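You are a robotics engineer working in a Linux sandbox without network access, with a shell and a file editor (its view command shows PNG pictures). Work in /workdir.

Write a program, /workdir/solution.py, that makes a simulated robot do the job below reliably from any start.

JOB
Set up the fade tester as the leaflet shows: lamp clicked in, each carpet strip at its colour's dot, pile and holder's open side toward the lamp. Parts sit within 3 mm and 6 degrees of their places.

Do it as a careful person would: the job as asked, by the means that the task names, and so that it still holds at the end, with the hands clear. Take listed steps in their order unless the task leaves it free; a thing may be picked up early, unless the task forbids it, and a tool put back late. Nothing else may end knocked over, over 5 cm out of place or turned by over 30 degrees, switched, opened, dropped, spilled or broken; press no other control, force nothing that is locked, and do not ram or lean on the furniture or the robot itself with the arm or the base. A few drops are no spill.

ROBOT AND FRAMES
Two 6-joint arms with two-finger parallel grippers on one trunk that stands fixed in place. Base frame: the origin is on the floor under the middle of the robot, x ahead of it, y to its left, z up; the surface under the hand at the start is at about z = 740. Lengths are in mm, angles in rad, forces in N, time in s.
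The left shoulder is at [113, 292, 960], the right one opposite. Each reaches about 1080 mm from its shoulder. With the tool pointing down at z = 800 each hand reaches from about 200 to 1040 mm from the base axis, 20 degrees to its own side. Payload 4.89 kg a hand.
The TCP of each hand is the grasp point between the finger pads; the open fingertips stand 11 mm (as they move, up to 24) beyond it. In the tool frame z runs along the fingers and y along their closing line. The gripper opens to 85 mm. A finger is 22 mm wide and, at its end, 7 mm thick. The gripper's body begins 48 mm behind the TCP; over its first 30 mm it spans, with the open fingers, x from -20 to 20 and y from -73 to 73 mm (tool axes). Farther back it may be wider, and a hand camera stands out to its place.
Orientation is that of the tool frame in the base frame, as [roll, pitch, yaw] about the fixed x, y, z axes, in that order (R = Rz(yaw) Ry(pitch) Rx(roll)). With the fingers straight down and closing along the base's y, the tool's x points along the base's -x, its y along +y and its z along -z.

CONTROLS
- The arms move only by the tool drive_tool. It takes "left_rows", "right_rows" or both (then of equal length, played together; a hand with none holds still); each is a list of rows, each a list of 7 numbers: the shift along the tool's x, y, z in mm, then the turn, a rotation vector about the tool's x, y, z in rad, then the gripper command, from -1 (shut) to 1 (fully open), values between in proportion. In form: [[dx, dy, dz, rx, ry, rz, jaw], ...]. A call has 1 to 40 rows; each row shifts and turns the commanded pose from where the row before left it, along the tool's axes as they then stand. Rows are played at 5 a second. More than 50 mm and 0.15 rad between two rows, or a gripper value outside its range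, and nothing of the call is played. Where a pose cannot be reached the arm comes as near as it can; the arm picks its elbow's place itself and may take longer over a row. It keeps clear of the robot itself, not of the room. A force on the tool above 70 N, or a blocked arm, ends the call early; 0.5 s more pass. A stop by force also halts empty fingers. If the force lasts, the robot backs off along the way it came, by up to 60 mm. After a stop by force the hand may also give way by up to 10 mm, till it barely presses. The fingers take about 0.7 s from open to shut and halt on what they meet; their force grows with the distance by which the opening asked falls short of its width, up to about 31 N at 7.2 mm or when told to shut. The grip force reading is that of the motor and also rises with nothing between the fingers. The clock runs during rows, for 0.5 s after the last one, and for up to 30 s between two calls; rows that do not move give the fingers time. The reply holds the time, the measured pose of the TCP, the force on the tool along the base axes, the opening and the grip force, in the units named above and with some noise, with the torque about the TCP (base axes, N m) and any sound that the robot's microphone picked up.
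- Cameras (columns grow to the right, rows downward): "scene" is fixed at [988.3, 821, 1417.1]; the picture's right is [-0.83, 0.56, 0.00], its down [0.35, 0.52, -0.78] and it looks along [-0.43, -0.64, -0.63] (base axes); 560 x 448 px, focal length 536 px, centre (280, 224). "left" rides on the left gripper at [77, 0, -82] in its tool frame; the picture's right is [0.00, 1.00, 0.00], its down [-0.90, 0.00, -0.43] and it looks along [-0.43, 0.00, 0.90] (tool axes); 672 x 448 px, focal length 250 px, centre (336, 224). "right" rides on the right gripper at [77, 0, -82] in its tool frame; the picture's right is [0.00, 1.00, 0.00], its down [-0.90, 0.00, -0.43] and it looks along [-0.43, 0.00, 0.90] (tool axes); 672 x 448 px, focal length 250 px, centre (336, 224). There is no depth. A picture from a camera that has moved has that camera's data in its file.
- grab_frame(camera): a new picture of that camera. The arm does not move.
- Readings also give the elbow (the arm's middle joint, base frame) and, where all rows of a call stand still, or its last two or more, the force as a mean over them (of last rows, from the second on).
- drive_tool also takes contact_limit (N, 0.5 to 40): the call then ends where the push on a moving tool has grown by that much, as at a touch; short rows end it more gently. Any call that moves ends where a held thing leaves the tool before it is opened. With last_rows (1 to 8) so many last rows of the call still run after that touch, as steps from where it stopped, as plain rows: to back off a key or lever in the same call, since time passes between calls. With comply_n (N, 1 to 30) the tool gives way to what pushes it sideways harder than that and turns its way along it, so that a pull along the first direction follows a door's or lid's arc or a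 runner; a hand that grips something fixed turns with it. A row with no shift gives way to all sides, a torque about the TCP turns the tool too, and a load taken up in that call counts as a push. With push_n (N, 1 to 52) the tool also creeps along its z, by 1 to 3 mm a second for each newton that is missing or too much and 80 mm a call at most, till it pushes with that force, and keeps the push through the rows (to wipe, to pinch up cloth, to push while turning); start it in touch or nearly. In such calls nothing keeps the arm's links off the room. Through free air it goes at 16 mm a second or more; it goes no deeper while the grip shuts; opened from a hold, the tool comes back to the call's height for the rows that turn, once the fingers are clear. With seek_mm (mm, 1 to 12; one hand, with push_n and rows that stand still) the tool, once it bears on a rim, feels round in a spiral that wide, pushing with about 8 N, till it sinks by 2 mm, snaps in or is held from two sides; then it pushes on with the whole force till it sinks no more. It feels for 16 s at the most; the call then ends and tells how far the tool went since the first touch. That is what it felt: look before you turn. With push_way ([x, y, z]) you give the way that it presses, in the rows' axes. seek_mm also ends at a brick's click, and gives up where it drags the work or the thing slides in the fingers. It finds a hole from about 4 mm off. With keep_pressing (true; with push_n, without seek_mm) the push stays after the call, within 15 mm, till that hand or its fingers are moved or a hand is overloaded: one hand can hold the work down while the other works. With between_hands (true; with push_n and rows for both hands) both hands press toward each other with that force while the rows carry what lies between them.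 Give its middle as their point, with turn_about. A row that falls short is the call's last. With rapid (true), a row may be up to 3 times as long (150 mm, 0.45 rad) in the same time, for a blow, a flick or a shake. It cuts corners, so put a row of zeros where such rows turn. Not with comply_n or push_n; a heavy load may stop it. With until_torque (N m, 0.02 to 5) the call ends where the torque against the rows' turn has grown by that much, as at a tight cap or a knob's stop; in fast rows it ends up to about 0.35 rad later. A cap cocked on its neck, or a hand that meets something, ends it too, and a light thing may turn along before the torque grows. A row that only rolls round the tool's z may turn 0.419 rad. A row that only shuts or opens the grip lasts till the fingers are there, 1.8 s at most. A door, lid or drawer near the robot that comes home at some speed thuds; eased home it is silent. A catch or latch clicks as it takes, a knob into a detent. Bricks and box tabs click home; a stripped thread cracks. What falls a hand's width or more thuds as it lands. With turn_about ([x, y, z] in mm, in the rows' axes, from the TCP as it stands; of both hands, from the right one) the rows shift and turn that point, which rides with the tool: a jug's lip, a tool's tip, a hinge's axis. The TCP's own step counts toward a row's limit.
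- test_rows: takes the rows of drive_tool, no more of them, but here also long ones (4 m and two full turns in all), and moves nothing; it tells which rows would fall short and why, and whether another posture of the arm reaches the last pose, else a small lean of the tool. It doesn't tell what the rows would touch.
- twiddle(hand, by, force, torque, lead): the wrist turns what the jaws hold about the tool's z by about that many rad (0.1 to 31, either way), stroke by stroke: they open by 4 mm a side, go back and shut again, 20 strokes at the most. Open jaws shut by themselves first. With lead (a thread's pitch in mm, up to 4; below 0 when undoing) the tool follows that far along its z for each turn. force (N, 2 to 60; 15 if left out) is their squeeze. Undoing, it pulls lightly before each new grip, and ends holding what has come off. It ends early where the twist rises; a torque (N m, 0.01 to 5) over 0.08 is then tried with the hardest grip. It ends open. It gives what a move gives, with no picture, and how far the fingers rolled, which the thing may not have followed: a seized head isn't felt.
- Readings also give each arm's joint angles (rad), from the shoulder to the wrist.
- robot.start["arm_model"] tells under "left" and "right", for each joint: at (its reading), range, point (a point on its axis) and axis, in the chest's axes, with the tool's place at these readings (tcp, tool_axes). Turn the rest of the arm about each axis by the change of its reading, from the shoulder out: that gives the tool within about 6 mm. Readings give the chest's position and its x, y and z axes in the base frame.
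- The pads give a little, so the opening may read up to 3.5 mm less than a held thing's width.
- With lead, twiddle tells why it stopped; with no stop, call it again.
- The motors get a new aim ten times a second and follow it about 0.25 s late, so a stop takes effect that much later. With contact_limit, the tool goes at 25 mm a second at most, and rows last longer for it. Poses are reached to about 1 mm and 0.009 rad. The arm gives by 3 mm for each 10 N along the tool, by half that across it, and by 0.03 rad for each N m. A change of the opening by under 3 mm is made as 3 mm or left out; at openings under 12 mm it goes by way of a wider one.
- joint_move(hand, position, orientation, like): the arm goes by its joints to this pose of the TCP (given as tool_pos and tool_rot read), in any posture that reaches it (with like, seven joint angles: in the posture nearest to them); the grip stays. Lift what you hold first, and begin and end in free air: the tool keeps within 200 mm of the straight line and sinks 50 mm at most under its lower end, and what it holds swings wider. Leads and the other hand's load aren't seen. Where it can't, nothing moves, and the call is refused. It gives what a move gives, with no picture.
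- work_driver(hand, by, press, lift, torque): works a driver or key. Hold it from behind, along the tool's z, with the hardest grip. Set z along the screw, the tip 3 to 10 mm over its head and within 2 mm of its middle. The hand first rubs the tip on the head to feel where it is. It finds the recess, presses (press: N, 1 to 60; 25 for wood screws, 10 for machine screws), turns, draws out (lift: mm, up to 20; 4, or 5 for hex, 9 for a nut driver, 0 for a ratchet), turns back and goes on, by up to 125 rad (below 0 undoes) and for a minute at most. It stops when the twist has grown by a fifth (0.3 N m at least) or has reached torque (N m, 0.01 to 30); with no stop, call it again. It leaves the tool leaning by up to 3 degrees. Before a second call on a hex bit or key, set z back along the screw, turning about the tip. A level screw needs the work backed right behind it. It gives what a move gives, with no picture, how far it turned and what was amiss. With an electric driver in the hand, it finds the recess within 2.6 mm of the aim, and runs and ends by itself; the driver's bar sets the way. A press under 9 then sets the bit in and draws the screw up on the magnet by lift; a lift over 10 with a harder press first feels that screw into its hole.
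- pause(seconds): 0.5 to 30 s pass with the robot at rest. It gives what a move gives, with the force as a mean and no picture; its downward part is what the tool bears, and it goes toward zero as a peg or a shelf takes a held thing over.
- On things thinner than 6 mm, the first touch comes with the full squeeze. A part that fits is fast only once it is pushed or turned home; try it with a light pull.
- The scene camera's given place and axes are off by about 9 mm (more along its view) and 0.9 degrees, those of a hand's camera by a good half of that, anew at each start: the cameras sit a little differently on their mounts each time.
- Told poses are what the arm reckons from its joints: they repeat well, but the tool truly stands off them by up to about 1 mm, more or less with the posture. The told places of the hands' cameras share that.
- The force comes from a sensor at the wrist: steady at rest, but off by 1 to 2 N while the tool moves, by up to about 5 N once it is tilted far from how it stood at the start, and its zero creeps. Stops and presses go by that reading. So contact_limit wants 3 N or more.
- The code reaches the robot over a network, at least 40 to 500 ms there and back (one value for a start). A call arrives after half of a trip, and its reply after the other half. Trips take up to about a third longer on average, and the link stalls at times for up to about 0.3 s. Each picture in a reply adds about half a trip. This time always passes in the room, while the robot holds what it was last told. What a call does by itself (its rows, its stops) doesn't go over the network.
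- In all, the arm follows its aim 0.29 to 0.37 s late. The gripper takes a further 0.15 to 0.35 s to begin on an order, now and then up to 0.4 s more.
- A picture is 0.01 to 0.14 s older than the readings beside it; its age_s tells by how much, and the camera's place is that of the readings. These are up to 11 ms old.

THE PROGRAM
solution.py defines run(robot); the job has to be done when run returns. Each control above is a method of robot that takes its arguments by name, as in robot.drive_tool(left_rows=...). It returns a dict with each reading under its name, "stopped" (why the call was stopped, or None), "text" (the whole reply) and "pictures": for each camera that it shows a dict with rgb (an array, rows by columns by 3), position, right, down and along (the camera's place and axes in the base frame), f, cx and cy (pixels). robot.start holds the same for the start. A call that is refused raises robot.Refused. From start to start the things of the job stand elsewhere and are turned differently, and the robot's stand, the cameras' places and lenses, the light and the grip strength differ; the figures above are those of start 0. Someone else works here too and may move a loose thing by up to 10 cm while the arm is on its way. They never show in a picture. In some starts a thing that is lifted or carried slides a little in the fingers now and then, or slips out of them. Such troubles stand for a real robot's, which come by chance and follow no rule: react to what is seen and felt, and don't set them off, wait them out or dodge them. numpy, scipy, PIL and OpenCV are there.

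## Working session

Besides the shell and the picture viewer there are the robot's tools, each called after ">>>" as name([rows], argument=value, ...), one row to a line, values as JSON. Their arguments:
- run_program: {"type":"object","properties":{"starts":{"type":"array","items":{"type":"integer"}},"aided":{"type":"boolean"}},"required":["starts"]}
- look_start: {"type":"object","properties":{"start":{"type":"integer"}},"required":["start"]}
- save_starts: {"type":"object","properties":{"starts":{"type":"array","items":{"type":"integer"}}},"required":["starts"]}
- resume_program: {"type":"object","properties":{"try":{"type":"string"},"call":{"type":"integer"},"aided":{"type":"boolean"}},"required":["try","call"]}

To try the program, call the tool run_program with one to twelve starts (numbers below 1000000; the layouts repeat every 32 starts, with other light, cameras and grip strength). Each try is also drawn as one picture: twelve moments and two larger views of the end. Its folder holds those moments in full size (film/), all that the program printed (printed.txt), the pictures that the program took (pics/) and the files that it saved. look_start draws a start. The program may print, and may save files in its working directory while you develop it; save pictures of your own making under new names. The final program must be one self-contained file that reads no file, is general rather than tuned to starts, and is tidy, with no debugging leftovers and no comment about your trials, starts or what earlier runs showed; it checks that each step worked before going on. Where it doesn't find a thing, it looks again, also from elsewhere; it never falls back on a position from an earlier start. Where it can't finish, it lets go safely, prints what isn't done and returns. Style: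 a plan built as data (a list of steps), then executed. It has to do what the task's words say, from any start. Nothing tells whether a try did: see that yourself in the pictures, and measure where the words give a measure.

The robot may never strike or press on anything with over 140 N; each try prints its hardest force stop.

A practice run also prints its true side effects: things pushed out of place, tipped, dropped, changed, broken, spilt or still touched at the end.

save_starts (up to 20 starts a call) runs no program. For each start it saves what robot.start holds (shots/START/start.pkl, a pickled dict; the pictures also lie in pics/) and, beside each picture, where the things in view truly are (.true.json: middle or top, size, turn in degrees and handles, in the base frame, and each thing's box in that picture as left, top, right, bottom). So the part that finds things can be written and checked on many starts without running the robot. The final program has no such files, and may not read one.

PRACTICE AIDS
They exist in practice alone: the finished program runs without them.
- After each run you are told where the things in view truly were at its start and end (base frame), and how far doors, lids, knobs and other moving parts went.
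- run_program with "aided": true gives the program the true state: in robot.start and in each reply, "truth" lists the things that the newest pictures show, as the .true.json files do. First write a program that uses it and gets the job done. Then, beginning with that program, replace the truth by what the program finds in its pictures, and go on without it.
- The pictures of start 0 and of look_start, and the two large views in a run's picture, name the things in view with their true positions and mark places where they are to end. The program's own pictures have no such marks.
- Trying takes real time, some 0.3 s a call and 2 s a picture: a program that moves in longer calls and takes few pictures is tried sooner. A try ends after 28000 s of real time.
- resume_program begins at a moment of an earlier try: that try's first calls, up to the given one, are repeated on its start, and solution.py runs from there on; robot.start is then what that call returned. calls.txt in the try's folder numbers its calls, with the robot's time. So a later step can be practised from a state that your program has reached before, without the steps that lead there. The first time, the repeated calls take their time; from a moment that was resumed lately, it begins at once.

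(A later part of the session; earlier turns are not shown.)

```bash
cd /workdir && cat src/a_geom.py src/b_parts.py
```

```text
import math

import cv2
import numpy as np
from scipy.optimize import linear_sum_assignment
from scipy.spatial.transform import Rotation

# ---------------------------------------------------------------- frames

TABLE = 740.0
UP = np.array([0.0, 0.0, 1.0])
HANDS = ("left", "right")


def frame(pos=(0, 0, 0), rot=None):
    """A 4 x 4 pose."""
    pose = np.eye(4)
    pose[:3, 3] = pos
    if rot is not None:
        pose[:3, :3] = rot
    return pose


def spin(vector):
    return cv2.Rodrigues(np.asarray(vector, float))[0]


def spin_of(rot):
    return Rotation.from_matrix(rot).as_rotvec()


def nudge(six):
    """The pose made of a shift and a rotation vector."""
    return frame(six[:3], spin(six[3:]))


def standing(x, y, yaw=0.0, z=TABLE):
    return frame((x, y, z), spin((0, 0, yaw)))


def inverse(pose):
    return frame(-pose[:3, :3].T @ pose[:3, 3], pose[:3, :3].T)


def carry(pose, points):
    return np.asarray(points, float) @ pose[:3, :3].T + pose[:3, 3]


def shifted(pose, by):
    return frame(pose[:3, 3] + by, pose[:3, :3])


def yaw_of(pose):
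    return math.atan2(pose[1, 0], pose[0, 0])


def wrap(angle):
    return (angle + math.pi) % (2 * math.pi) - math.pi


def unit(vector):
    return vector / np.maximum(np.linalg.norm(vector, axis=-1, keepdims=True), 1e-9)


def heading(angle):
    return np.array([math.cos(angle), math.sin(angle), 0.0])


def apart(a, b):
    """Level distance between two poses."""
    return float(np.linalg.norm(a[:2, 3] - b[:2, 3]))


# ---------------------------------------------------------------- shapes

class Shape:
    """Solids and the edges that a camera can see on them, in the thing's own frame."""

    def __init__(self, step=2.5):
        self.step = step
        self.points = np.zeros((0, 3))
        self.tangents = np.zeros((0, 3))
        self.flanks, self.boxes, self.drums = [], [], []

    def _add(self, points, tangents):
        self.points = np.vstack([self.points, points])
        self.tangents = np.vstack([self.tangents, np.broadcast_to(tangents, points.shape)])
        return self

    def _shares(self, length):
        count = max(2, int(length / self.step + 0.37))
        return ((np.arange(count) + 0.7) / (count + 0.4))[:, None]

    def line(self, a, b):
        a, b = np.array(a, float), np.array(b, float)
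        return self._add(a + self._shares(np.linalg.norm(b - a)) * (b - a), unit(b - a))

    def loop(self, corners, z):
        for a, b in zip(corners, [*corners[1:], corners[0]]):
            self.line((*a, z), (*b, z))
        return self

    def posts(self, corners, z0, z1):
        for corner in corners:
            self.line((*corner, z0), (*corner, z1))
        return self

    def circle(self, radius, z, centre=(0, 0)):
        count = max(12, int(2 * math.pi * radius / self.step + 0.37))
        angle = np.arange(count) * 2 * math.pi / count
        out = np.column_stack([np.cos(angle), np.sin(angle), 0 * angle])
        return self._add(radius * out + (*centre, z), np.cross(UP, out))

    def flank(self, radius, z0, z1):
        """The two outlines of a cylinder, which depend on where it is seen from."""
        self.flanks.append((radius, z0 + self._shares(z1 - z0) * (z1 - z0)))
        return self

    def box(self, low, high):
        self.boxes.append((np.minimum(low, high).astype(float), np.maximum(low, high).astype(float)))
        return self

    def drum(self, radius, z0, z1):
        self.drums.append((radius, z0, z1))
        return self

    def edges(self, eye):
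        points, tangents = [self.points], [self.tangents]
        towards, far = math.atan2(eye[1], eye[0]), math.hypot(eye[0], eye[1])
        for radius, heights in self.flanks:
            half = math.acos(min(1.0, radius / max(far, 1e-6)))
            for side in (-half, half):
                points.append(radius * heading(towards + side) + heights * UP)
                tangents.append(np.tile(UP, (len(heights), 1)))
        return np.vstack(points), np.vstack(tangents)

    def hides(self, eye, points, grow=-0.15):
        """Which of the points lie behind one of the solids."""
        ray = points - eye
        ray = np.where(np.abs(ray) < 1e-9, 1e-9, ray)
        hidden = np.zeros(len(points), bool)
        for low, high in self.boxes:
            a, b = (low - grow - eye) / ray, (high + grow - eye) / ray
            enter, leave = np.minimum(a, b).max(1), np.maximum(a, b).min(1)
            hidden |= (enter < leave) & (enter < 1) & (leave > 0)
        for radius, z0, z1 in self.drums:
            square = (ray[:, :2] ** 2).sum(1)
            middle = -(ray[:, :2] @ eye[:2]) / square
            spread = middle ** 2 - (eye[:2] @ eye[:2] - (radius + grow) ** 2) / square
            half = np.sqrt(np.maximum(spread, 0))
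            a, b = (z0 - grow - eye[2]) / ray[:, 2], (z1 + grow - eye[2]) / ray[:, 2]
            enter = np.maximum(middle - half, np.minimum(a, b))
            leave = np.minimum(middle + half, np.maximum(a, b))
            hidden |= (enter < leave) & (enter < 1) & (leave > 0)
        return hidden


def rectangle(half_x, half_y, x=0.0, y=0.0):
    return [(x - half_x, y - half_y), (x + half_x, y - half_y),
            (x + half_x, y + half_y), (x - half_x, y + half_y)]


def fingertip(gap):
    """How far the fingertips stand beyond the TCP at an opening."""
    return math.sqrt(57.5 ** 2 - (gap / 2 - 5.7) ** 2) - 33.0


def gripper_shape(gap):
    """The gripper in the tool frame, as it blocks the view."""
    shape, tip, half = Shape(), fingertip(gap), gap / 2
    shape.box((-21, -40, -140), (21, 40, -46)).box((-33, -33, -140), (33, 33, -66))
    for side in (-1, 1):
        shape.box((-11, side * half, tip - 38), (11, side * (half + 8), tip))
        shape.box((-14, side * half, tip - 60), (14, side * (half + 18), tip - 28))
        shape.box((-20, side * (half / 2 - 4), -80), (20, side * (half + 12), tip - 40))
        shape.box((-14, side * half, -80), (14, side * (half + 34), tip - 44))
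    return shape


# ---------------------------------------------------------------- the tester and its parts
# A part's frame has its origin in the middle of its foot and z up. On the tester its x points
# away from the lamp, so a holder's open side and a strip's pile face along -x.

DECK = TABLE + 43.7
SLOT_RADIUS, DOT_RADIUS = 64.05, 88.45
HUES = {"red": 0.0, "yellow": 45.0, "green": 125.0, "blue": 225.0}
LEAFLET_SLOPE = math.radians(61.5)


def tester_shape():
    shape = Shape(3.1).circle(99.6, 0)
    for quarter in range(4):
        out = heading(quarter * math.pi / 2)
        middle, across = SLOT_RADIUS * out, np.cross(UP, out)
        shape.circle(9.5, 0.2, DOT_RADIUS * out[:2])
        for half_x, half_y in ((12.6, 26.6), (9.8, 23.85)):
            corners = [(middle + x * out + y * across)[:2] for x, y in rectangle(half_x, half_y)]
            shape.loop(corners, 12).loop(corners, 0)
        for side in (-1, 1):
            far = middle + side * (12.6 * out + 26.6 * across) + 12 * UP
            shape.box(middle + side * (9.8 * out - 26.6 * across), far)
            shape.box(middle + side * (23.85 * across - 12.6 * out), far)
    shape.circle(9.7, 22.3).circle(5.2, 22.3).circle(9.7, 9).flank(9.7, 9, 21).drum(9.7, 0, 22.3)
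    return shape.circle(18.45, 0).flank(18.45, 0, 6).drum(18.45, 0, 6).drum(15.5, 0, 9)


def leaflet_shape():
    """The card in its own plane: x along its foot, y up its slope."""
    shape = Shape(12)
    for y in (0, 306):
        shape.line((-200, y, 0), (200, y, 0))
    for y in (7, 95, 183, 271):
        shape.line((-192, y, 0), (192, y, 0))
    for x, start, end in ((-200, 0, 306), (200, 0, 306), (0, 7, 271), (-96, 95, 271), (96, 95, 271)):
        shape.line((x, start, 0), (x, end, 0))
    return shape.box((-200, 0, -3), (200, 306, 0))


def lamp_shape():
    shape = Shape(1.6).circle(6.3, 103).circle(7.5, 88).flank(7.5, 88, 102).flank(6.5, 27, 88)
    shape.circle(7.5, 27).flank(7.5, 13, 27).circle(7.5, 12).flank(4.5, 0, 12).circle(4.5, 0)
    return shape.drum(7.5, 88, 102).drum(6.3, 12, 103).drum(7.5, 12, 27).drum(4.5, 0, 12)


def stand_shape():
    corners = rectangle(30, 30)
    return Shape(2.5).loop(corners, 5).loop(corners, 0).box((-30, -30, 0), (30, 30, 5)).drum(10, 0, 20)


def sleeve_shape(radius, height):
    return Shape(2.2).circle(radius, height).circle(radius, 0).flank(radius, 0, height)


def lid_shape():
    shape = Shape(2.0).circle(8.8, 31.7).flank(9.85, 18.7, 30.7).circle(9.85, 18.7)
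    shape.circle(23.9, 18.7).circle(26.1, 16.6).circle(25.9, 0).flank(26, 0, 16)
    return shape.drum(9.85, 0, 30.7).drum(25.9, 0, 16.6)


def holder_shape():
    half = [(9, 23), (-9, 23), (-9, 15.5), (-6.55, 15.5), (-6.55, 20.55), (6.55, 20.55)]
    shape = Shape(2.0).loop(half + [(x, -y) for x, y in half[::-1]], 66)
    shape.loop(rectangle(9, 23), 0).posts(rectangle(9, 23), 0, 66)
    shape.posts([(-9, 15.5), (-9, -15.5)], 14, 66).line((-9, -15.5, 14), (-9, 15.5, 14))
    shape.box((-9, -23, 0), (9, 23, 14)).box((6.55, -23, 0), (9, 23, 66))
    for side in (-1, 1):
        shape.box((-9, side * 23, 0), (9, side * 20.55, 66))
        shape.box((-9, side * 23, 0), (-6.55, side * 15.5, 66))
    return shape


def block_shape(half_x, half_y, height):
    corners = rectangle(half_x, half_y)
    shape = Shape(2.0).loop(corners, height).loop(corners, 0).posts(corners, 0, height)
    return shape.box((-half_x, -half_y, 0), (half_x, half_y, height))


class Kind:
    """What is known of a sort of part.

    half: half its size along x and y; hold: how far below its top the fingers pinch it;
    gates: heights over the deck at which its foot has to enter something; seat: where its foot
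    ends; foot: its height over the table where it is kept; turns: in how many turns it looks alike.
    """

    def __init__(self, name, shape, half, height, hold, gates, seat, turns, foot=0.0):
        self.name, self.shape, self.half, self.height = name, shape, half, height
        self.hold, self.gates, self.seat, self.turns, self.foot = hold, gates, seat, turns, foot
        self.round = turns == 0

    def outline(self, step=12.0):
        """Points round the part's cross-section."""
        rim = Shape(step)
        if self.round:
            return rim.circle(self.half[0], 0).points
        corners = rectangle(*self.half)
        return np.vstack([rim.loop(corners, 0).points, [(*corner, 0) for corner in corners]])


LAMP = Kind("lamp tube", lamp_shape(), (7.5, 7.5), 103, 10, (22.3,), 10.0, 0, foot=8)
AMBER = Kind("amber sleeve", sleeve_shape(12.6, 110), (13.5, 13.5), 110, 16, (113, 22.3), 9.0, 0)
CLEAR = Kind("clear sleeve", sleeve_shape(21.7, 125), (22, 22), 125, 16, (119, 9), 0.0, 0)
LID = Kind("lamp lid", lid_shape(), (26, 26), 32, 1.5, (125,), 115.0, 0)
HOLDER = Kind("holder", holder_shape(), (9, 23), 66, 9, (12,), 0.0, 1)
STRIP = Kind("strip", block_shape(5.1, 18.9, 95), (5.5, 19.5), 95, 12, (66,), 14.0, 1, foot=8)
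HOOD = Kind("hood", block_shape(9, 23, 28.5), (9, 23), 28.5, 10, (109,), 83.0, 2)
TESTER, LEAFLET, STAND = tester_shape(), leaflet_shape(), stand_shape()


class Part:
    def __init__(self, kind, pose, colour=None):
        self.kind, self.pose, self.colour = kind, pose, colour
        self.slot = None
        self.seated = False

    @property
    def name(self):
        return f"{self.colour} {self.kind.name}" if self.colour else self.kind.name

    @property
    def upright(self):
        return self.pose[2, 2] > 0.9
```

```bash
cd /workdir && cat src/c_vision.py src/d_search.py
```

```text
# ---------------------------------------------------------------- fitting shapes to pictures

def edge_field(image, floor):
    """Per pixel, the doubled direction of the edge there, near 1 in size on a clear edge."""
    gx, gy = (cv2.Sobel(image, cv2.CV_32F, *order, scale=0.125) for order in ((1, 0), (0, 1)))
    mean = np.full((1, 3), 1 / 3, np.float32)
    xx, yy, xy = (cv2.transform(product, mean) for product in (gx * gx, gy * gy, gx * gy))
    scale = cv2.dilate(xx + yy, np.ones((3, 3), np.uint8)) + floor ** 2
    return np.dstack([(xx - yy) / scale, 2 * xy / scale])


def sample(image, pixels, how=cv2.INTER_LINEAR):
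    """The image at a two-dimensional array of pixel places."""
    return cv2.remap(image, pixels.astype(np.float32), None, how, borderMode=cv2.BORDER_REPLICATE)


class View:
    """One picture. mounts holds, for each camera, how it truly sits against what is told."""

    def __init__(self, name, picture, mounts, tool=None, gap=None):
        self.name, self.mounts, self.tool = name, mounts, tool
        axes = np.column_stack([picture["right"], picture["down"], picture["along"]])
        self.told = frame(picture["position"], Rotation.from_matrix(axes).as_matrix())
        self.focal = picture["f"]
        self.centre = np.array([picture["cx"], picture["cy"]]) - 0.5
        self.image = cv2.GaussianBlur(np.asarray(picture["rgb"], np.float32), (0, 0), 0.65)
        self.size = np.array(self.image.shape[1::-1])
        grain = np.median(np.linalg.norm(np.diff(self.image, axis=1), axis=2)) / math.sqrt(3)
        self.floor = max(1.5, 2.5 * float(grain))
        self.field = cv2.GaussianBlur(edge_field(self.image, self.floor), (0, 0), 0.6)
        self.gripper = None if tool is None else gripper_shape(gap)

    @property
    def camera(self):
        return self.told @ self.mounts[self.name]

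    def project(self, points, pose=None, camera=None):
        """Pixels of points that are given in the frame pose."""
        to_camera = inverse(self.camera if camera is None else camera)
        seen = carry(to_camera if pose is None else to_camera @ pose, points)
        return seen[..., :2] / np.maximum(seen[..., 2:], 1.0) * self.focal + self.centre

    def shows(self, points, blockers=(), camera=None):
        """Which points are inside the picture and hidden by none of the (shape, pose) blockers."""
        camera = self.camera if camera is None else camera
        pixels = self.project(points, camera=camera)
        shown = ((pixels > 3) & (pixels < self.size - 4)).all(1)
        solids = [(shape, pose, 0.8) for shape, pose in blockers]
        if self.gripper:
            solids.append((self.gripper, self.tool, 0.8))
        for shape, pose, grow in solids:
            if shown.any():
                back = inverse(pose)
                shown[shown] = ~shape.hides(carry(back, camera[:3, 3]), carry(back, points[shown]), grow)
        return shown

    def edges(self, shape, pose, blockers=(), camera=None):
        """The visible edge points of a shape: in its frame, with tangents, pixels and normals."""
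        camera = self.camera if camera is None else camera
        eye = carry(inverse(pose), camera[:3, 3])
        points, tangents = shape.edges(eye)
        keep = ~shape.hides(eye, points)
        keep[keep] = self.shows(carry(pose, points[keep]), blockers, camera)
        points, tangents = points[keep], tangents[keep]
        pixels = self.project(points, pose, camera)
        run = self.project(points + tangents, pose, camera) - pixels
        keep = np.linalg.norm(run, axis=1) > 0.15
        return points[keep], tangents[keep], pixels[keep], unit(run[keep])[:, ::-1] * (1, -1)

    def support(self, pixels, normals):
        """How well edges of the picture lie under the given ones, from -1 to 1."""
        field = sample(self.field, pixels)
        x, y = normals[..., 0], normals[..., 1]
        return field[..., 0] * (x * x - y * y) + field[..., 1] * 2 * x * y

    def nearest_edges(self, pixels, normals, reach):
        """Along each normal, the way to the likeliest edge, and how far to trust it."""
        steps = np.arange(-reach - 1.5, reach + 1.51, 0.5)
        line = pixels[:, None] + steps[:, None] * normals[:, None]
        aside = (normals[:, ::-1] * (1.2, -1.2))[:, None]
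        profile = sum(sample(self.image, line + k * aside, cv2.INTER_CUBIC) for k in (-1, 0, 1)) / 3
        slope = np.linalg.norm(profile[:, 2:] - profile[:, :-2], axis=2) / math.sqrt(3)
        before, here, after, steps = slope[:, :-2], slope[:, 1:-1], slope[:, 2:], steps[2:-2]
        merit = ((here >= before) & (here > after)) * np.sqrt(here) * np.exp(-(steps / reach) ** 2)
        best = np.arange(len(pixels)), merit.argmax(1)
        bend = np.minimum(before[best] - 2 * here[best] + after[best], -1e-6)
        way = steps[best[1]] + np.clip(0.25 * (before[best] - after[best]) / bend, -0.5, 0.5)
        return way, (merit[best] > 0) * here[best] ** 2 / (here[best] ** 2 + (2 * self.floor) ** 2)

    def colours(self, points, blockers=()):
        points = points[self.shows(points, blockers)]
        return sample(self.image, self.project(points)[None])[0] if len(points) else np.zeros((0, 3))


def adjust(views, shape, place, spread, reaches, blockers=()):
    """The numbers x, about spread in size, for which a shape's edges best meet the pictures.

    place(x, view) gives the pose of the shape and that of the camera.
    """
    spread = np.asarray(spread, float)
    x = np.zeros(len(spread))
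    for reach in reaches:
        slopes, misses, trusts = [], [], []
        for view in views:
            pose, camera = place(x, view)
            points, _, pixels, normals = view.edges(shape, pose, blockers, camera)
            if len(points) < 8:
                continue
            way, trust = view.nearest_edges(pixels, normals, reach)
            moved = [view.project(points, *place(x + 1e-3 * step, view)) for step in np.diag(spread)]
            slopes.append(1e3 * ((np.array(moved) - pixels) * normals).sum(2).T)
            misses.append(way)
            trusts.append(trust)
        if not slopes:
            break
        slope, miss, trust = np.vstack(slopes), np.concatenate(misses), np.concatenate(trusts)
        step = np.zeros(len(x))
        for _ in range(5):
            weight = trust / (1 + ((miss - slope @ step) / (0.4 * reach)) ** 2) ** 2
            step = np.linalg.solve(slope.T @ (slope * weight[:, None]) + np.eye(len(x)),
                                   slope.T @ (weight * miss) - x / spread)
        x = x + step * spread
    return x


def refine(views, shape, pose, spread, blockers=(), about=None, reaches=(3, 2, 1.5, 1.5)):
    """A pose fitted to the pictures.

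    spread gives the likely shifts and turns, in the frame about or else in the shape's own.
    """
    about = pose if about is None else about
    local = inverse(about) @ pose

    def place(x, view):
        return about @ nudge(x) @ local, view.camera
    return about @ nudge(adjust(views, shape, place, np.maximum(spread, 1e-4), reaches, blockers)) @ local


def evidence(views, shape, pose, blockers=()):
    """The mean support for a shape's visible edges, and their count."""
    values = [np.zeros(0)]
    for view in views:
        _, _, pixels, normals = view.edges(shape, pose, blockers)
        if len(pixels):
            values.append(view.support(pixels[None], normals[None])[0])
    values = np.concatenate(values)
    return float(values.sum() / (len(values) + 10)), len(values)


def sweep(views, shape, pose, ranges, blockers=(), about=None, stay=0.05):
    """The best supported pose on a grid round a pose.

    ranges maps an axis (0 to 2 shifts, 3 to 5 turns) to its reach and its step; stay is the
    support that a pose at the edge of the grid must gain to win.
    """
    about = pose if about is None else about
    local = inverse(about) @ pose
    axes = [np.arange(-(reach // step), reach // step + 1) * step for reach, step in ranges.values()]
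    grid = np.zeros((int(np.prod([len(axis) for axis in axes])), 6))
    grid[:, list(ranges)] = np.stack(np.meshgrid(*axes, indexing="ij"), -1).reshape(-1, len(axes))
    turns = Rotation.from_rotvec(grid[:, 3:]).as_matrix().transpose(0, 2, 1)
    total, count = np.zeros(len(grid)), 0
    for view in views:
        points, tangents, _, _ = view.edges(shape, pose, blockers)
        skip = len(points) // 150 + 1
        points, tangents = carry(local, points[::skip]), tangents[::skip] @ local[:3, :3].T
        for start in range(0, len(grid) if len(points) else 0, 4000):
            some = slice(start, start + 4000)
            moved = points @ turns[some] + grid[some, None, :3]
            pixels = view.project(moved, about)
            run = unit(view.project(moved + tangents @ turns[some], about) - pixels)
            total[some] -= view.support(pixels, run).sum(1)
        count += len(points)
    far = np.linalg.norm(grid[:, list(ranges)] / [reach for reach, _ in ranges.values()], axis=1)
    return about @ nudge(grid[np.argmax(total / max(count, 1) - stay * far)]) @ local


# ---------------------------------------------------------------- finding things

class Plan:
    """A square map of the table, onto which pictures are laid at a chosen height."""

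    def __init__(self, middle, reach, cell):
        self.cell = cell
        steps = np.arange(-reach, reach, cell)
        self.xy = np.stack(np.meshgrid(middle[0] + steps, middle[1] + steps), -1)

    def lay(self, view, z):
        """The picture as if all in it lay at the height z, and where that is not hidden."""
        points = np.dstack([self.xy, np.full(self.xy.shape[:2], z)])
        coarse = points[2::5, 2::5]
        shown = view.shows(coarse.reshape(-1, 3)).reshape(coarse.shape[:2]).astype(np.uint8)
        shown = cv2.resize(cv2.erode(shown, np.ones((3, 3), np.uint8)), points.shape[:2])
        return sample(view.image, view.project(points)), shown > 0


def chroma(colours):
    return np.ptp(colours, axis=-1) / (colours.max(-1) + 25)


def hue(colours):
    """The hue of the mean of some colours, in degrees."""
    red, green, blue = np.reshape(colours, (-1, 3)).mean(0)
    return math.degrees(math.atan2(math.sqrt(3) * (green - blue), 2 * red - green - blue))


def name_hues(hues):
    """Different colour names for up to four hues."""
    misses = [[abs(wrap(math.radians(value - known))) for known in HUES.values()] for value in hues]
    return [list(HUES)[k] for k in linear_sum_assignment(np.square(misses))[1]]


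def spot_tester(view, middle, reach):
    """The likeliest dark disc with a pale hub and four coloured dots: its score and pose."""
    plan = Plan(middle, reach, 2.5)
    image, shown = plan.lay(view, DECK)
    light = np.where(shown, np.log(image.mean(2) + 10), 4.0).astype(np.float32)
    tint = (chroma(image) * shown).astype(np.float32)
    x, y = np.meshgrid(*[np.arange(-46, 47) * plan.cell] * 2)

    def mean(values, inner, outer, centres=((0, 0),)):
        spans = [np.hypot(x - centre[0], y - centre[1]) for centre in centres]
        mask = sum((span >= inner) & (span < outer) for span in spans)
        return cv2.filter2D(values, -1, (mask / mask.sum()).astype(np.float32))

    disc = mean(light, 0, 13) - mean(light, 30, 50) + 0.7 * (mean(light, 104, 114) - mean(light, 80, 97))
    disc = 0.3 * np.minimum(disc, 1.2) - mean(tint, 30, 97)
    found = []
    for yaw in np.radians(np.arange(0, 90, 5)):
        score = disc + mean(tint, 0, 8, [DOT_RADIUS * heading(yaw + k * math.pi / 2) for k in range(4)])
        found.append((float(score.max()), standing(*plan.xy.reshape(-1, 2)[score.argmax()], yaw, DECK)))
    return max(found, key=lambda entry: entry[0])


def calibrate(views, tester, reaches):
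    """Fit one camera's seat on its hand, and the tester's pose, to several pictures of it."""
    mounts, name = views[0].mounts, views[0].name
    mount = mounts[name]

    def moved(x):
        return tester @ standing(x[6], x[7], x[8], 0)

    def place(x, view):
        return moved(x), view.told @ mount @ nudge(x[:6])
    x = adjust(views, TESTER, place, (5, 5, 10, 0.01, 0.01, 0.01, 10, 10, 0.05), reaches)
    mounts[name] = mount @ nudge(x[:6])
    return moved(x)


def first_calibration(views, middle):
    """Calibrate from nothing but a rough place of the tester."""
    mounts, name = views[0].mounts, views[0].name
    mounts[name] = np.eye(4)
    poses = []
    for view in views:
        pose = spot_tester(view, middle, 190)[1]
        pose = sweep([view], TESTER, pose, {0: (14, 2), 1: (14, 2), 2: (21, 3), 5: (0.04, 0.04)}, stay=0)
        poses.append(refine([view], TESTER, pose, (5, 5, 5, 0.02, 0.02, 0.05), reaches=(5, 4, 3, 2)))
    rows = np.vstack([np.hstack([view.told[:3, :3], -np.eye(3)[:, :2]]) for view in views])
    wanted = np.concatenate([DECK * UP - pose[:3, 3] for pose in poses])
    *shift, x, y = np.linalg.lstsq(rows, wanted, rcond=None)[0]
    mounts[name] = frame(shift)
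    return calibrate(views, standing(x, y, yaw_of(poses[0]), DECK), (5, 4, 3, 2, 1.5))


def dot_colours(views, tester):
    """The colour name of the dot at each of the four slots."""
    hues = []
    for slot in range(4):
        dot = Shape(3).circle(4, 0, (DOT_RADIUS + 3) * heading(slot * math.pi / 2)[:2]).points
        hues.append(hue(np.vstack([view.colours(carry(tester, dot), [(TESTER, shifted(tester, -UP))])
                                   for view in views])))
    return name_hues(hues)
```

```bash
cd /workdir && cat src/e_arm.py src/f_room.py
```

```text
# ---------------------------------------------------------------- the arms

class Trouble(Exception):
    """A step went wrong; it may be tried again."""


def cross(a, b):
    return np.array([a[1] * b[2] - a[2] * b[1], a[2] * b[0] - a[0] * b[2], a[0] * b[1] - a[1] * b[0]])


def pointing_down(position, yaw, lean=0.0):
    """A tool pose with its camera toward yaw, leaning by lean toward the camera's side."""
    out = heading(yaw)
    return frame(position, np.column_stack([out, cross(-UP, out), -UP]) @ spin((0, -lean, 0)))


class Arm:
    """One arm: where it can reach, and the calls that move it."""

    def __init__(self, robot, hand, on_reply):
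        self.robot, self.hand, self.on_reply = robot, hand, on_reply
        model = robot.start["arm_model"][hand]
        points, axes = np.array(model["point"]), np.array(model["axis"])
        self.base = points[0] + robot.start["chest position"]
        self.offset = (points[5] - points[0]) @ axes[1]
        self.upper, self.fore = (np.linalg.norm(cross(points[b] - points[a], axes[1]))
                                 for a, b in ((1, 3), (3, 4)))
        self.wrist = abs((points[6] - points[5]) @ axes[5])
        self.tool_length = abs((model["tcp"] - points[5]) @ axes[6])
        self.roll_limit = model["range"][6][1] - 0.06
        self.read(robot.start)
        self.aim = self.pose.copy()
        self.jaw = 1.0
        self.held, self.grip = None, None

    def read(self, reply):
        turn = Rotation.from_euler("xyz", reply[self.hand + "_tool_rot"]).as_matrix()
        self.pose = frame(reply[self.hand + "_tool_pos"], turn)
        self.gap = reply[self.hand + "_finger_gap"]
        self.force = np.array(reply[self.hand + "_contact_force"])

    def _wrist(self, position, along):
        """The wrist's middle, the normal of the arm's plane and the tool's x at no roll."""
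        middle = position - self.tool_length * along
        away = middle - self.base
        share = self.offset / max(math.hypot(away[0], away[1]), abs(self.offset) + 1e-3)
        normal = heading(math.atan2(away[1], away[0]) - math.asin(share) + math.pi / 2)
        return middle, normal, unit(cross(normal, along))

    def roll(self, pose):
        zero = self._wrist(pose[:3, 3], pose[:3, 2])[2]
        return math.atan2(cross(zero, pose[:3, 0]) @ pose[:3, 2], zero @ pose[:3, 0])

    def posture(self, pose):
        """The elbow's bend and points along the arm for a tool pose, or None if out of reach."""
        middle, normal, zero = self._wrist(pose[:3, 3], pose[:3, 2])
        knuckle = middle + self.wrist * zero
        end = knuckle - self.offset * normal
        out = cross(normal, UP)
        ahead, above = (end - self.base) @ out, end[2] - self.base[2]
        cosine = (ahead ** 2 + above ** 2 - self.upper ** 2 - self.fore ** 2) / (2 * self.upper * self.fore)
        if not math.cos(2.76) < cosine < math.cos(0.22) or ahead < 60:
            return None
        if abs(self.roll(pose)) > self.roll_limit or abs(normal @ pose[:3, 2]) > 0.9:
            return None
        bend = math.acos(cosine)
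        lift = math.atan2(ahead, above) - math.atan2(self.fore * math.sin(bend), self.upper + self.fore * cosine)
        elbow = self.base + self.upper * (math.sin(lift) * out + math.cos(lift) * UP)
        forearm = [end + share * (elbow - end) for share in (0, 0.2, 0.4, 0.6, 0.8, 1)]
        return bend, np.array([middle, knuckle, *forearm, elbow + self.offset * normal])

    def between(self, start, end, shares):
        """Poses on the straight way between two, rolling the way that the wrist allows."""
        first, last = self.roll(start), self.roll(end)
        poses = []
        for share in shares:
            position = start[:3, 3] + share * (end[:3, 3] - start[:3, 3])
            along = unit(start[:3, 2] + share * (end[:3, 2] - start[:3, 2]))
            x = spin(along * (first + share * (last - first))) @ self._wrist(position, along)[2]
            poses.append(frame(position, np.column_stack([x, cross(along, x), along])))
        return poses

    def line(self, start, end, step=40.0, ease=True):
        """The poses of the rows from one pose to another."""
        count = max(1, math.ceil(np.linalg.norm(end[:3, 3] - start[:3, 3]) / step - 1e-6))
        while True:
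            shares = np.arange(1, count + 1) / count
            if ease:
                shares = shares - 0.6 * np.sin(2 * math.pi * shares) / (2 * math.pi)
            poses = self.between(start, end, shares)
            pairs = list(zip([start] + poses, poses))
            shift = max(np.linalg.norm(b[:3, 3] - a[:3, 3]) for a, b in pairs)
            turn = max(np.linalg.norm(spin_of(a[:3, :3].T @ b[:3, :3])) for a, b in pairs)
            excess = max(shift / (step + 1e-3), turn / 0.145)
            if excess <= 1 or count > 400:
                return poses
            count = max(count + 1, int(count * min(excess, 40)))

    def play(self, poses, **options):
        """Drive through poses, one a row. Gives why the arm stopped early, or None."""
        for start in range(0, len(poses), 40):
            some = poses[start:start + 40]
            steps = [inverse(a) @ b for a, b in zip([self.aim] + some, some)]
            rows = [[*map(float, step[:3, 3]), *map(float, spin_of(step[:3, :3])), self.jaw] for step in steps]
            reply = self.robot.drive_tool(**{self.hand + "_rows": rows}, **options)
            self.on_reply(reply)
            if reply["stopped"]:
                self.aim = self.pose.copy()
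                return reply["stopped"]
            self.aim = some[-1].copy()
        return None

    def move(self, *waypoints, step=40.0):
        """Go through free air by straight lines."""
        poses = []
        for start, end in zip((self.aim, *waypoints), waypoints):
            poses += self.line(start, end, step)
        stopped = self.play(poses + poses[-1:])
        if stopped:
            raise Trouble(stopped)
        error = inverse(self.aim) @ self.pose
        error = np.concatenate([error[:3, 3], spin_of(error[:3, :3])])
        self.aim = self.aim @ nudge(error * (0.3 if np.linalg.norm(error[:3]) < 1.5 else 1.0))
        if np.linalg.norm(error[:3]) > 10:
            raise Trouble(f"the {self.hand} arm fell short")

    def settle(self, goal, point):
        """Go to a near pose, and correct until a point of the tool frame is truly over its place."""
        self.move(goal, step=15)
        for _ in range(3):
            miss = (carry(goal, point) - carry(self.pose, point)) * (1, 1, 0)
            if np.linalg.norm(miss) < 0.4:
                break
            self.play([shifted(self.aim, 0.7 * miss)] * 2)

    def feel(self, way, limit, step=2.0):
        """Move by way until something pushes back with limit newtons. True at such a touch."""
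        start = self.aim.copy()
        stopped = self.play(self.line(start, shifted(start, way), step, ease=False), contact_limit=limit)
        if stopped and "as was asked" not in stopped:
            raise Trouble(stopped)
        if stopped:
            way = unit(np.asarray(way, float))
            self.aim = shifted(start, way * ((self.pose[:3, 3] - start[:3, 3]) @ way))
        return bool(stopped)

    def open_to(self, gap):
        """Set the opening that the next rows ask for."""
        self.jaw = float(np.clip(gap / 42.7 - 1, -1, 1))

    def fingers(self, gap):
        self.open_to(gap)
        self.play([self.aim] * 4)


# ---------------------------------------------------------------- keeping clear, choosing grips

def hand_balls(gap):
    """The gripper and its camera as balls (x, y, z, radius) in the tool frame."""
    tip, half = fingertip(gap), gap / 2
    balls = [(0, 0, -102, 39), (0, 0, -135, 42), (0, 0, -180, 44), (0, 0, -78, 30),
             (83, 0, -94, 31), (52, 0, -118, 24)]
    for side in (-1, 1):
        balls += [(x, side * (half + 3.5), tip - back, 4) for x in (-7, 0, 7) for back in (4, 12, 20, 28)]
        balls += [(x, side * (half + 9), tip - 39, 9) for x in (-5, 5)]
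        balls += [(x, side * (half + 19), tip - 55, 13) for x in (-4, 4)]
        balls += [(x, side * (half + 2), tip - 54, 10) for x in (-10, 10)]
        balls += [(0, side * (half / 2 + 34), -72, 16), (0, side * 22, -70, 21)]
    return np.array(balls, float)


def part_balls(kind, grip):
    """A held part as small balls in the tool frame."""
    rings = [kind.outline() + z * UP for z in np.linspace(0, kind.height, 2 + int(kind.height // 35))]
    points = carry(grip, np.vstack(rings))
    return np.column_stack([points, np.zeros(len(points))])


class Obstacles:
    """Upright prisms with rounded corners, each (pose, half x, half y, rounding, bottom, top)."""

    def __init__(self, solids, balls):
        self.back = np.array([inverse(solid[0]) for solid in solids])
        self.sizes = np.array([solid[1:] for solid in solids], float)
        self.balls = balls

    def distance(self, points):
        local = points @ self.back[:, :3, :3].transpose(0, 2, 1) + self.back[:, None, :3, 3]
        over = np.abs(local[..., :2]) - self.sizes[:, None, :2]
        level = np.linalg.norm(np.maximum(over, 0), axis=2) + np.minimum(over.max(2), 0) - self.sizes[:, 2:3]
        height = np.maximum(self.sizes[:, 3:4] - local[..., 2], local[..., 2] - self.sizes[:, 4:5])
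        outside = np.hypot(np.maximum(level, 0), np.maximum(height, 0))
        return (outside + np.minimum(np.maximum(level, height), 0)).min(0)

    def clearance(self, arm, pose, balls):
        """The least room round an arm at a pose; far below zero where it cannot reach."""
        posture = arm.posture(pose)
        if posture is None:
            return -1e3
        points = np.vstack([carry(pose, balls[:, :3]), posture[1]])
        radii = np.concatenate([balls[:, 3], np.full(len(posture[1]), 60.0)])
        room = (np.minimum(self.distance(points), points[:, 2] - TABLE + 2) - radii).min()
        if len(self.balls):
            others = np.linalg.norm(points[:, None] - self.balls[:, :3], axis=2) - self.balls[:, 3]
            room = min(room, (others.min(1) - radii).min() - 15)
        return float(room)


def route(arm, obstacles, balls, goal, middle):
    """Waypoints from the arm's aim to goal that keep clear: up, across and down. None if none do."""
    start = arm.aim
    ends = [obstacles.clearance(arm, pose, balls) for pose in (start, goal)]
    need = [min(14.0, room - 1.5) for room in ends]

    def free(a, b, first, last):
        length = np.linalg.norm(b[:3, 3] - a[:3, 3]) + 110 * abs(arm.roll(b) - arm.roll(a))
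        length += 200 * np.linalg.norm(b[:3, 2] - a[:3, 2])
        shares = np.linspace(0, 1, int(length // 18) + 3)[1:]
        wanted = np.minimum(14.0, np.minimum(first + 0.1 * length * shares, last + 0.1 * length * (1 - shares)))
        poses = arm.between(a, b, shares)
        return all(obstacles.clearance(arm, poses[i], balls) >= wanted[i]
                   for i in np.argsort(np.abs(shares - 0.5)))

    def rises(pose, room):
        found = [(0, pose, room)]
        for rise in (25, 50, 80, 115, 155, 200, 260):
            higher = shifted(pose, rise * UP)
            here = obstacles.clearance(arm, higher, balls)
            if here < min(room, 2.0):
                break
            found.append((rise, higher, min(14.0, here - 1.5)))
        return found

    pairs = sorted(((a, b) for a in rises(start, need[0]) for b in rises(goal, need[1])),
                   key=lambda pair: pair[0][0] + pair[1][0])
    for (_, a, first), (_, b, last) in pairs:
        if free(a, b, first, last):
            return [a, b, goal]
    half = arm.between(start, goal, [0.5])[0]
    roll = arm.roll(half)
    for height in (0, 70, 150):
        for place in [half[:3, 3] - 120 * unit((half[:3, 3] - arm.base) * (1, 1, 0))] + \
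                     [middle + 170 * heading(k * math.pi / 4) for k in range(8)]:
            position = np.array([*place[:2], max(start[2, 3], goal[2, 3], 940) + height])
            via = pointing_down(position, 0)
            via = via @ nudge((0, 0, 0, 0, 0, roll - arm.roll(via)))
            if obstacles.clearance(arm, via, balls) < 14:
                continue
            a = next((a for _, a, first in rises(start, need[0]) if free(a, via, first, 14)), None)
            b = next((b for _, b, last in rises(goal, need[1]) if free(via, b, 14, last)), None)
            if a is not None and b is not None:
                return [a, via, b, goal]
    return None


class Grasp:
    """A way to hold a part: the tool's pose in the part's frame, the width held, and its cost."""

    def __init__(self, pinch, yaw, lean, width, cost):
        self.width, self.cost = width, cost
        self.opening = min(85.0, width + 20)
        self.tool = pointing_down(pinch, yaw, lean) @ frame((0, 0, 9 - fingertip(width)))
        self.balls = hand_balls(self.opening)


def grasps(kind):
    """The ways to hold an upright part from above, the plainest first."""
    found = []
    pinch = (kind.height - kind.hold) * UP
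    for degrees in (0, 10, -10, 20, -20, 30, -30, 40, -40, 50, -50):
        lean, cost = math.radians(degrees), abs(degrees) / 5 + 0.5 * (degrees < 0)
        if kind is LID:
            if abs(degrees) <= 20:
                found.append(Grasp(pinch + 11 * abs(math.sin(lean)) * UP, 0, lean, 19.7, cost))
            continue
        found.append(Grasp(pinch, 0, lean, 2 * kind.half[1], cost))
        if kind.turns == 1:
            found.append(Grasp(pinch, math.pi, lean, 2 * kind.half[1], cost + 3))
        for yaw in () if kind.round else (math.pi / 2, -math.pi / 2):
            aside = 15 * heading(yaw) * (1 if degrees >= 0 else -1) if kind is HOLDER else 0
            extra = 20 if kind is HOLDER else 3
            found.append(Grasp(pinch + aside, yaw, lean, 2 * kind.half[0], cost + extra))
    return sorted(found, key=lambda grasp: grasp.cost)


def alike(kind, pose):
    """The poses in which a part stands just as it does in pose."""
    count = kind.turns or 16
    return [pose @ nudge((0, 0, 0, 0, 0, 2 * math.pi * k / count)) for k in range(count)]


def tool_cost(arm, obstacles, tool, balls, rises):
    """How awkward it is to go down to a tool pose; infinite where it cannot be done."""
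    room = 1e3
    for rise in rises:
        room = min(room, obstacles.clearance(arm, shifted(tool, rise * UP), balls))
        if room < 1.5:
            return math.inf
    stretch = max(0.0, 0.6 - arm.posture(tool)[0])
    return 0.35 * max(0.0, 12 - room) + 0.03 * max(0.0, 40 - room) + 0.3 * abs(arm.roll(tool)) + 6 * stretch


def best_stance(arm, obstacles, grasp, poses, rises):
    """The cost and the part's pose, of those given, that suit a grasp best."""
    costs = [tool_cost(arm, obstacles, pose @ grasp.tool, grasp.balls, rises) for pose in poses]
    return min(costs), int(np.argmin(costs))
```

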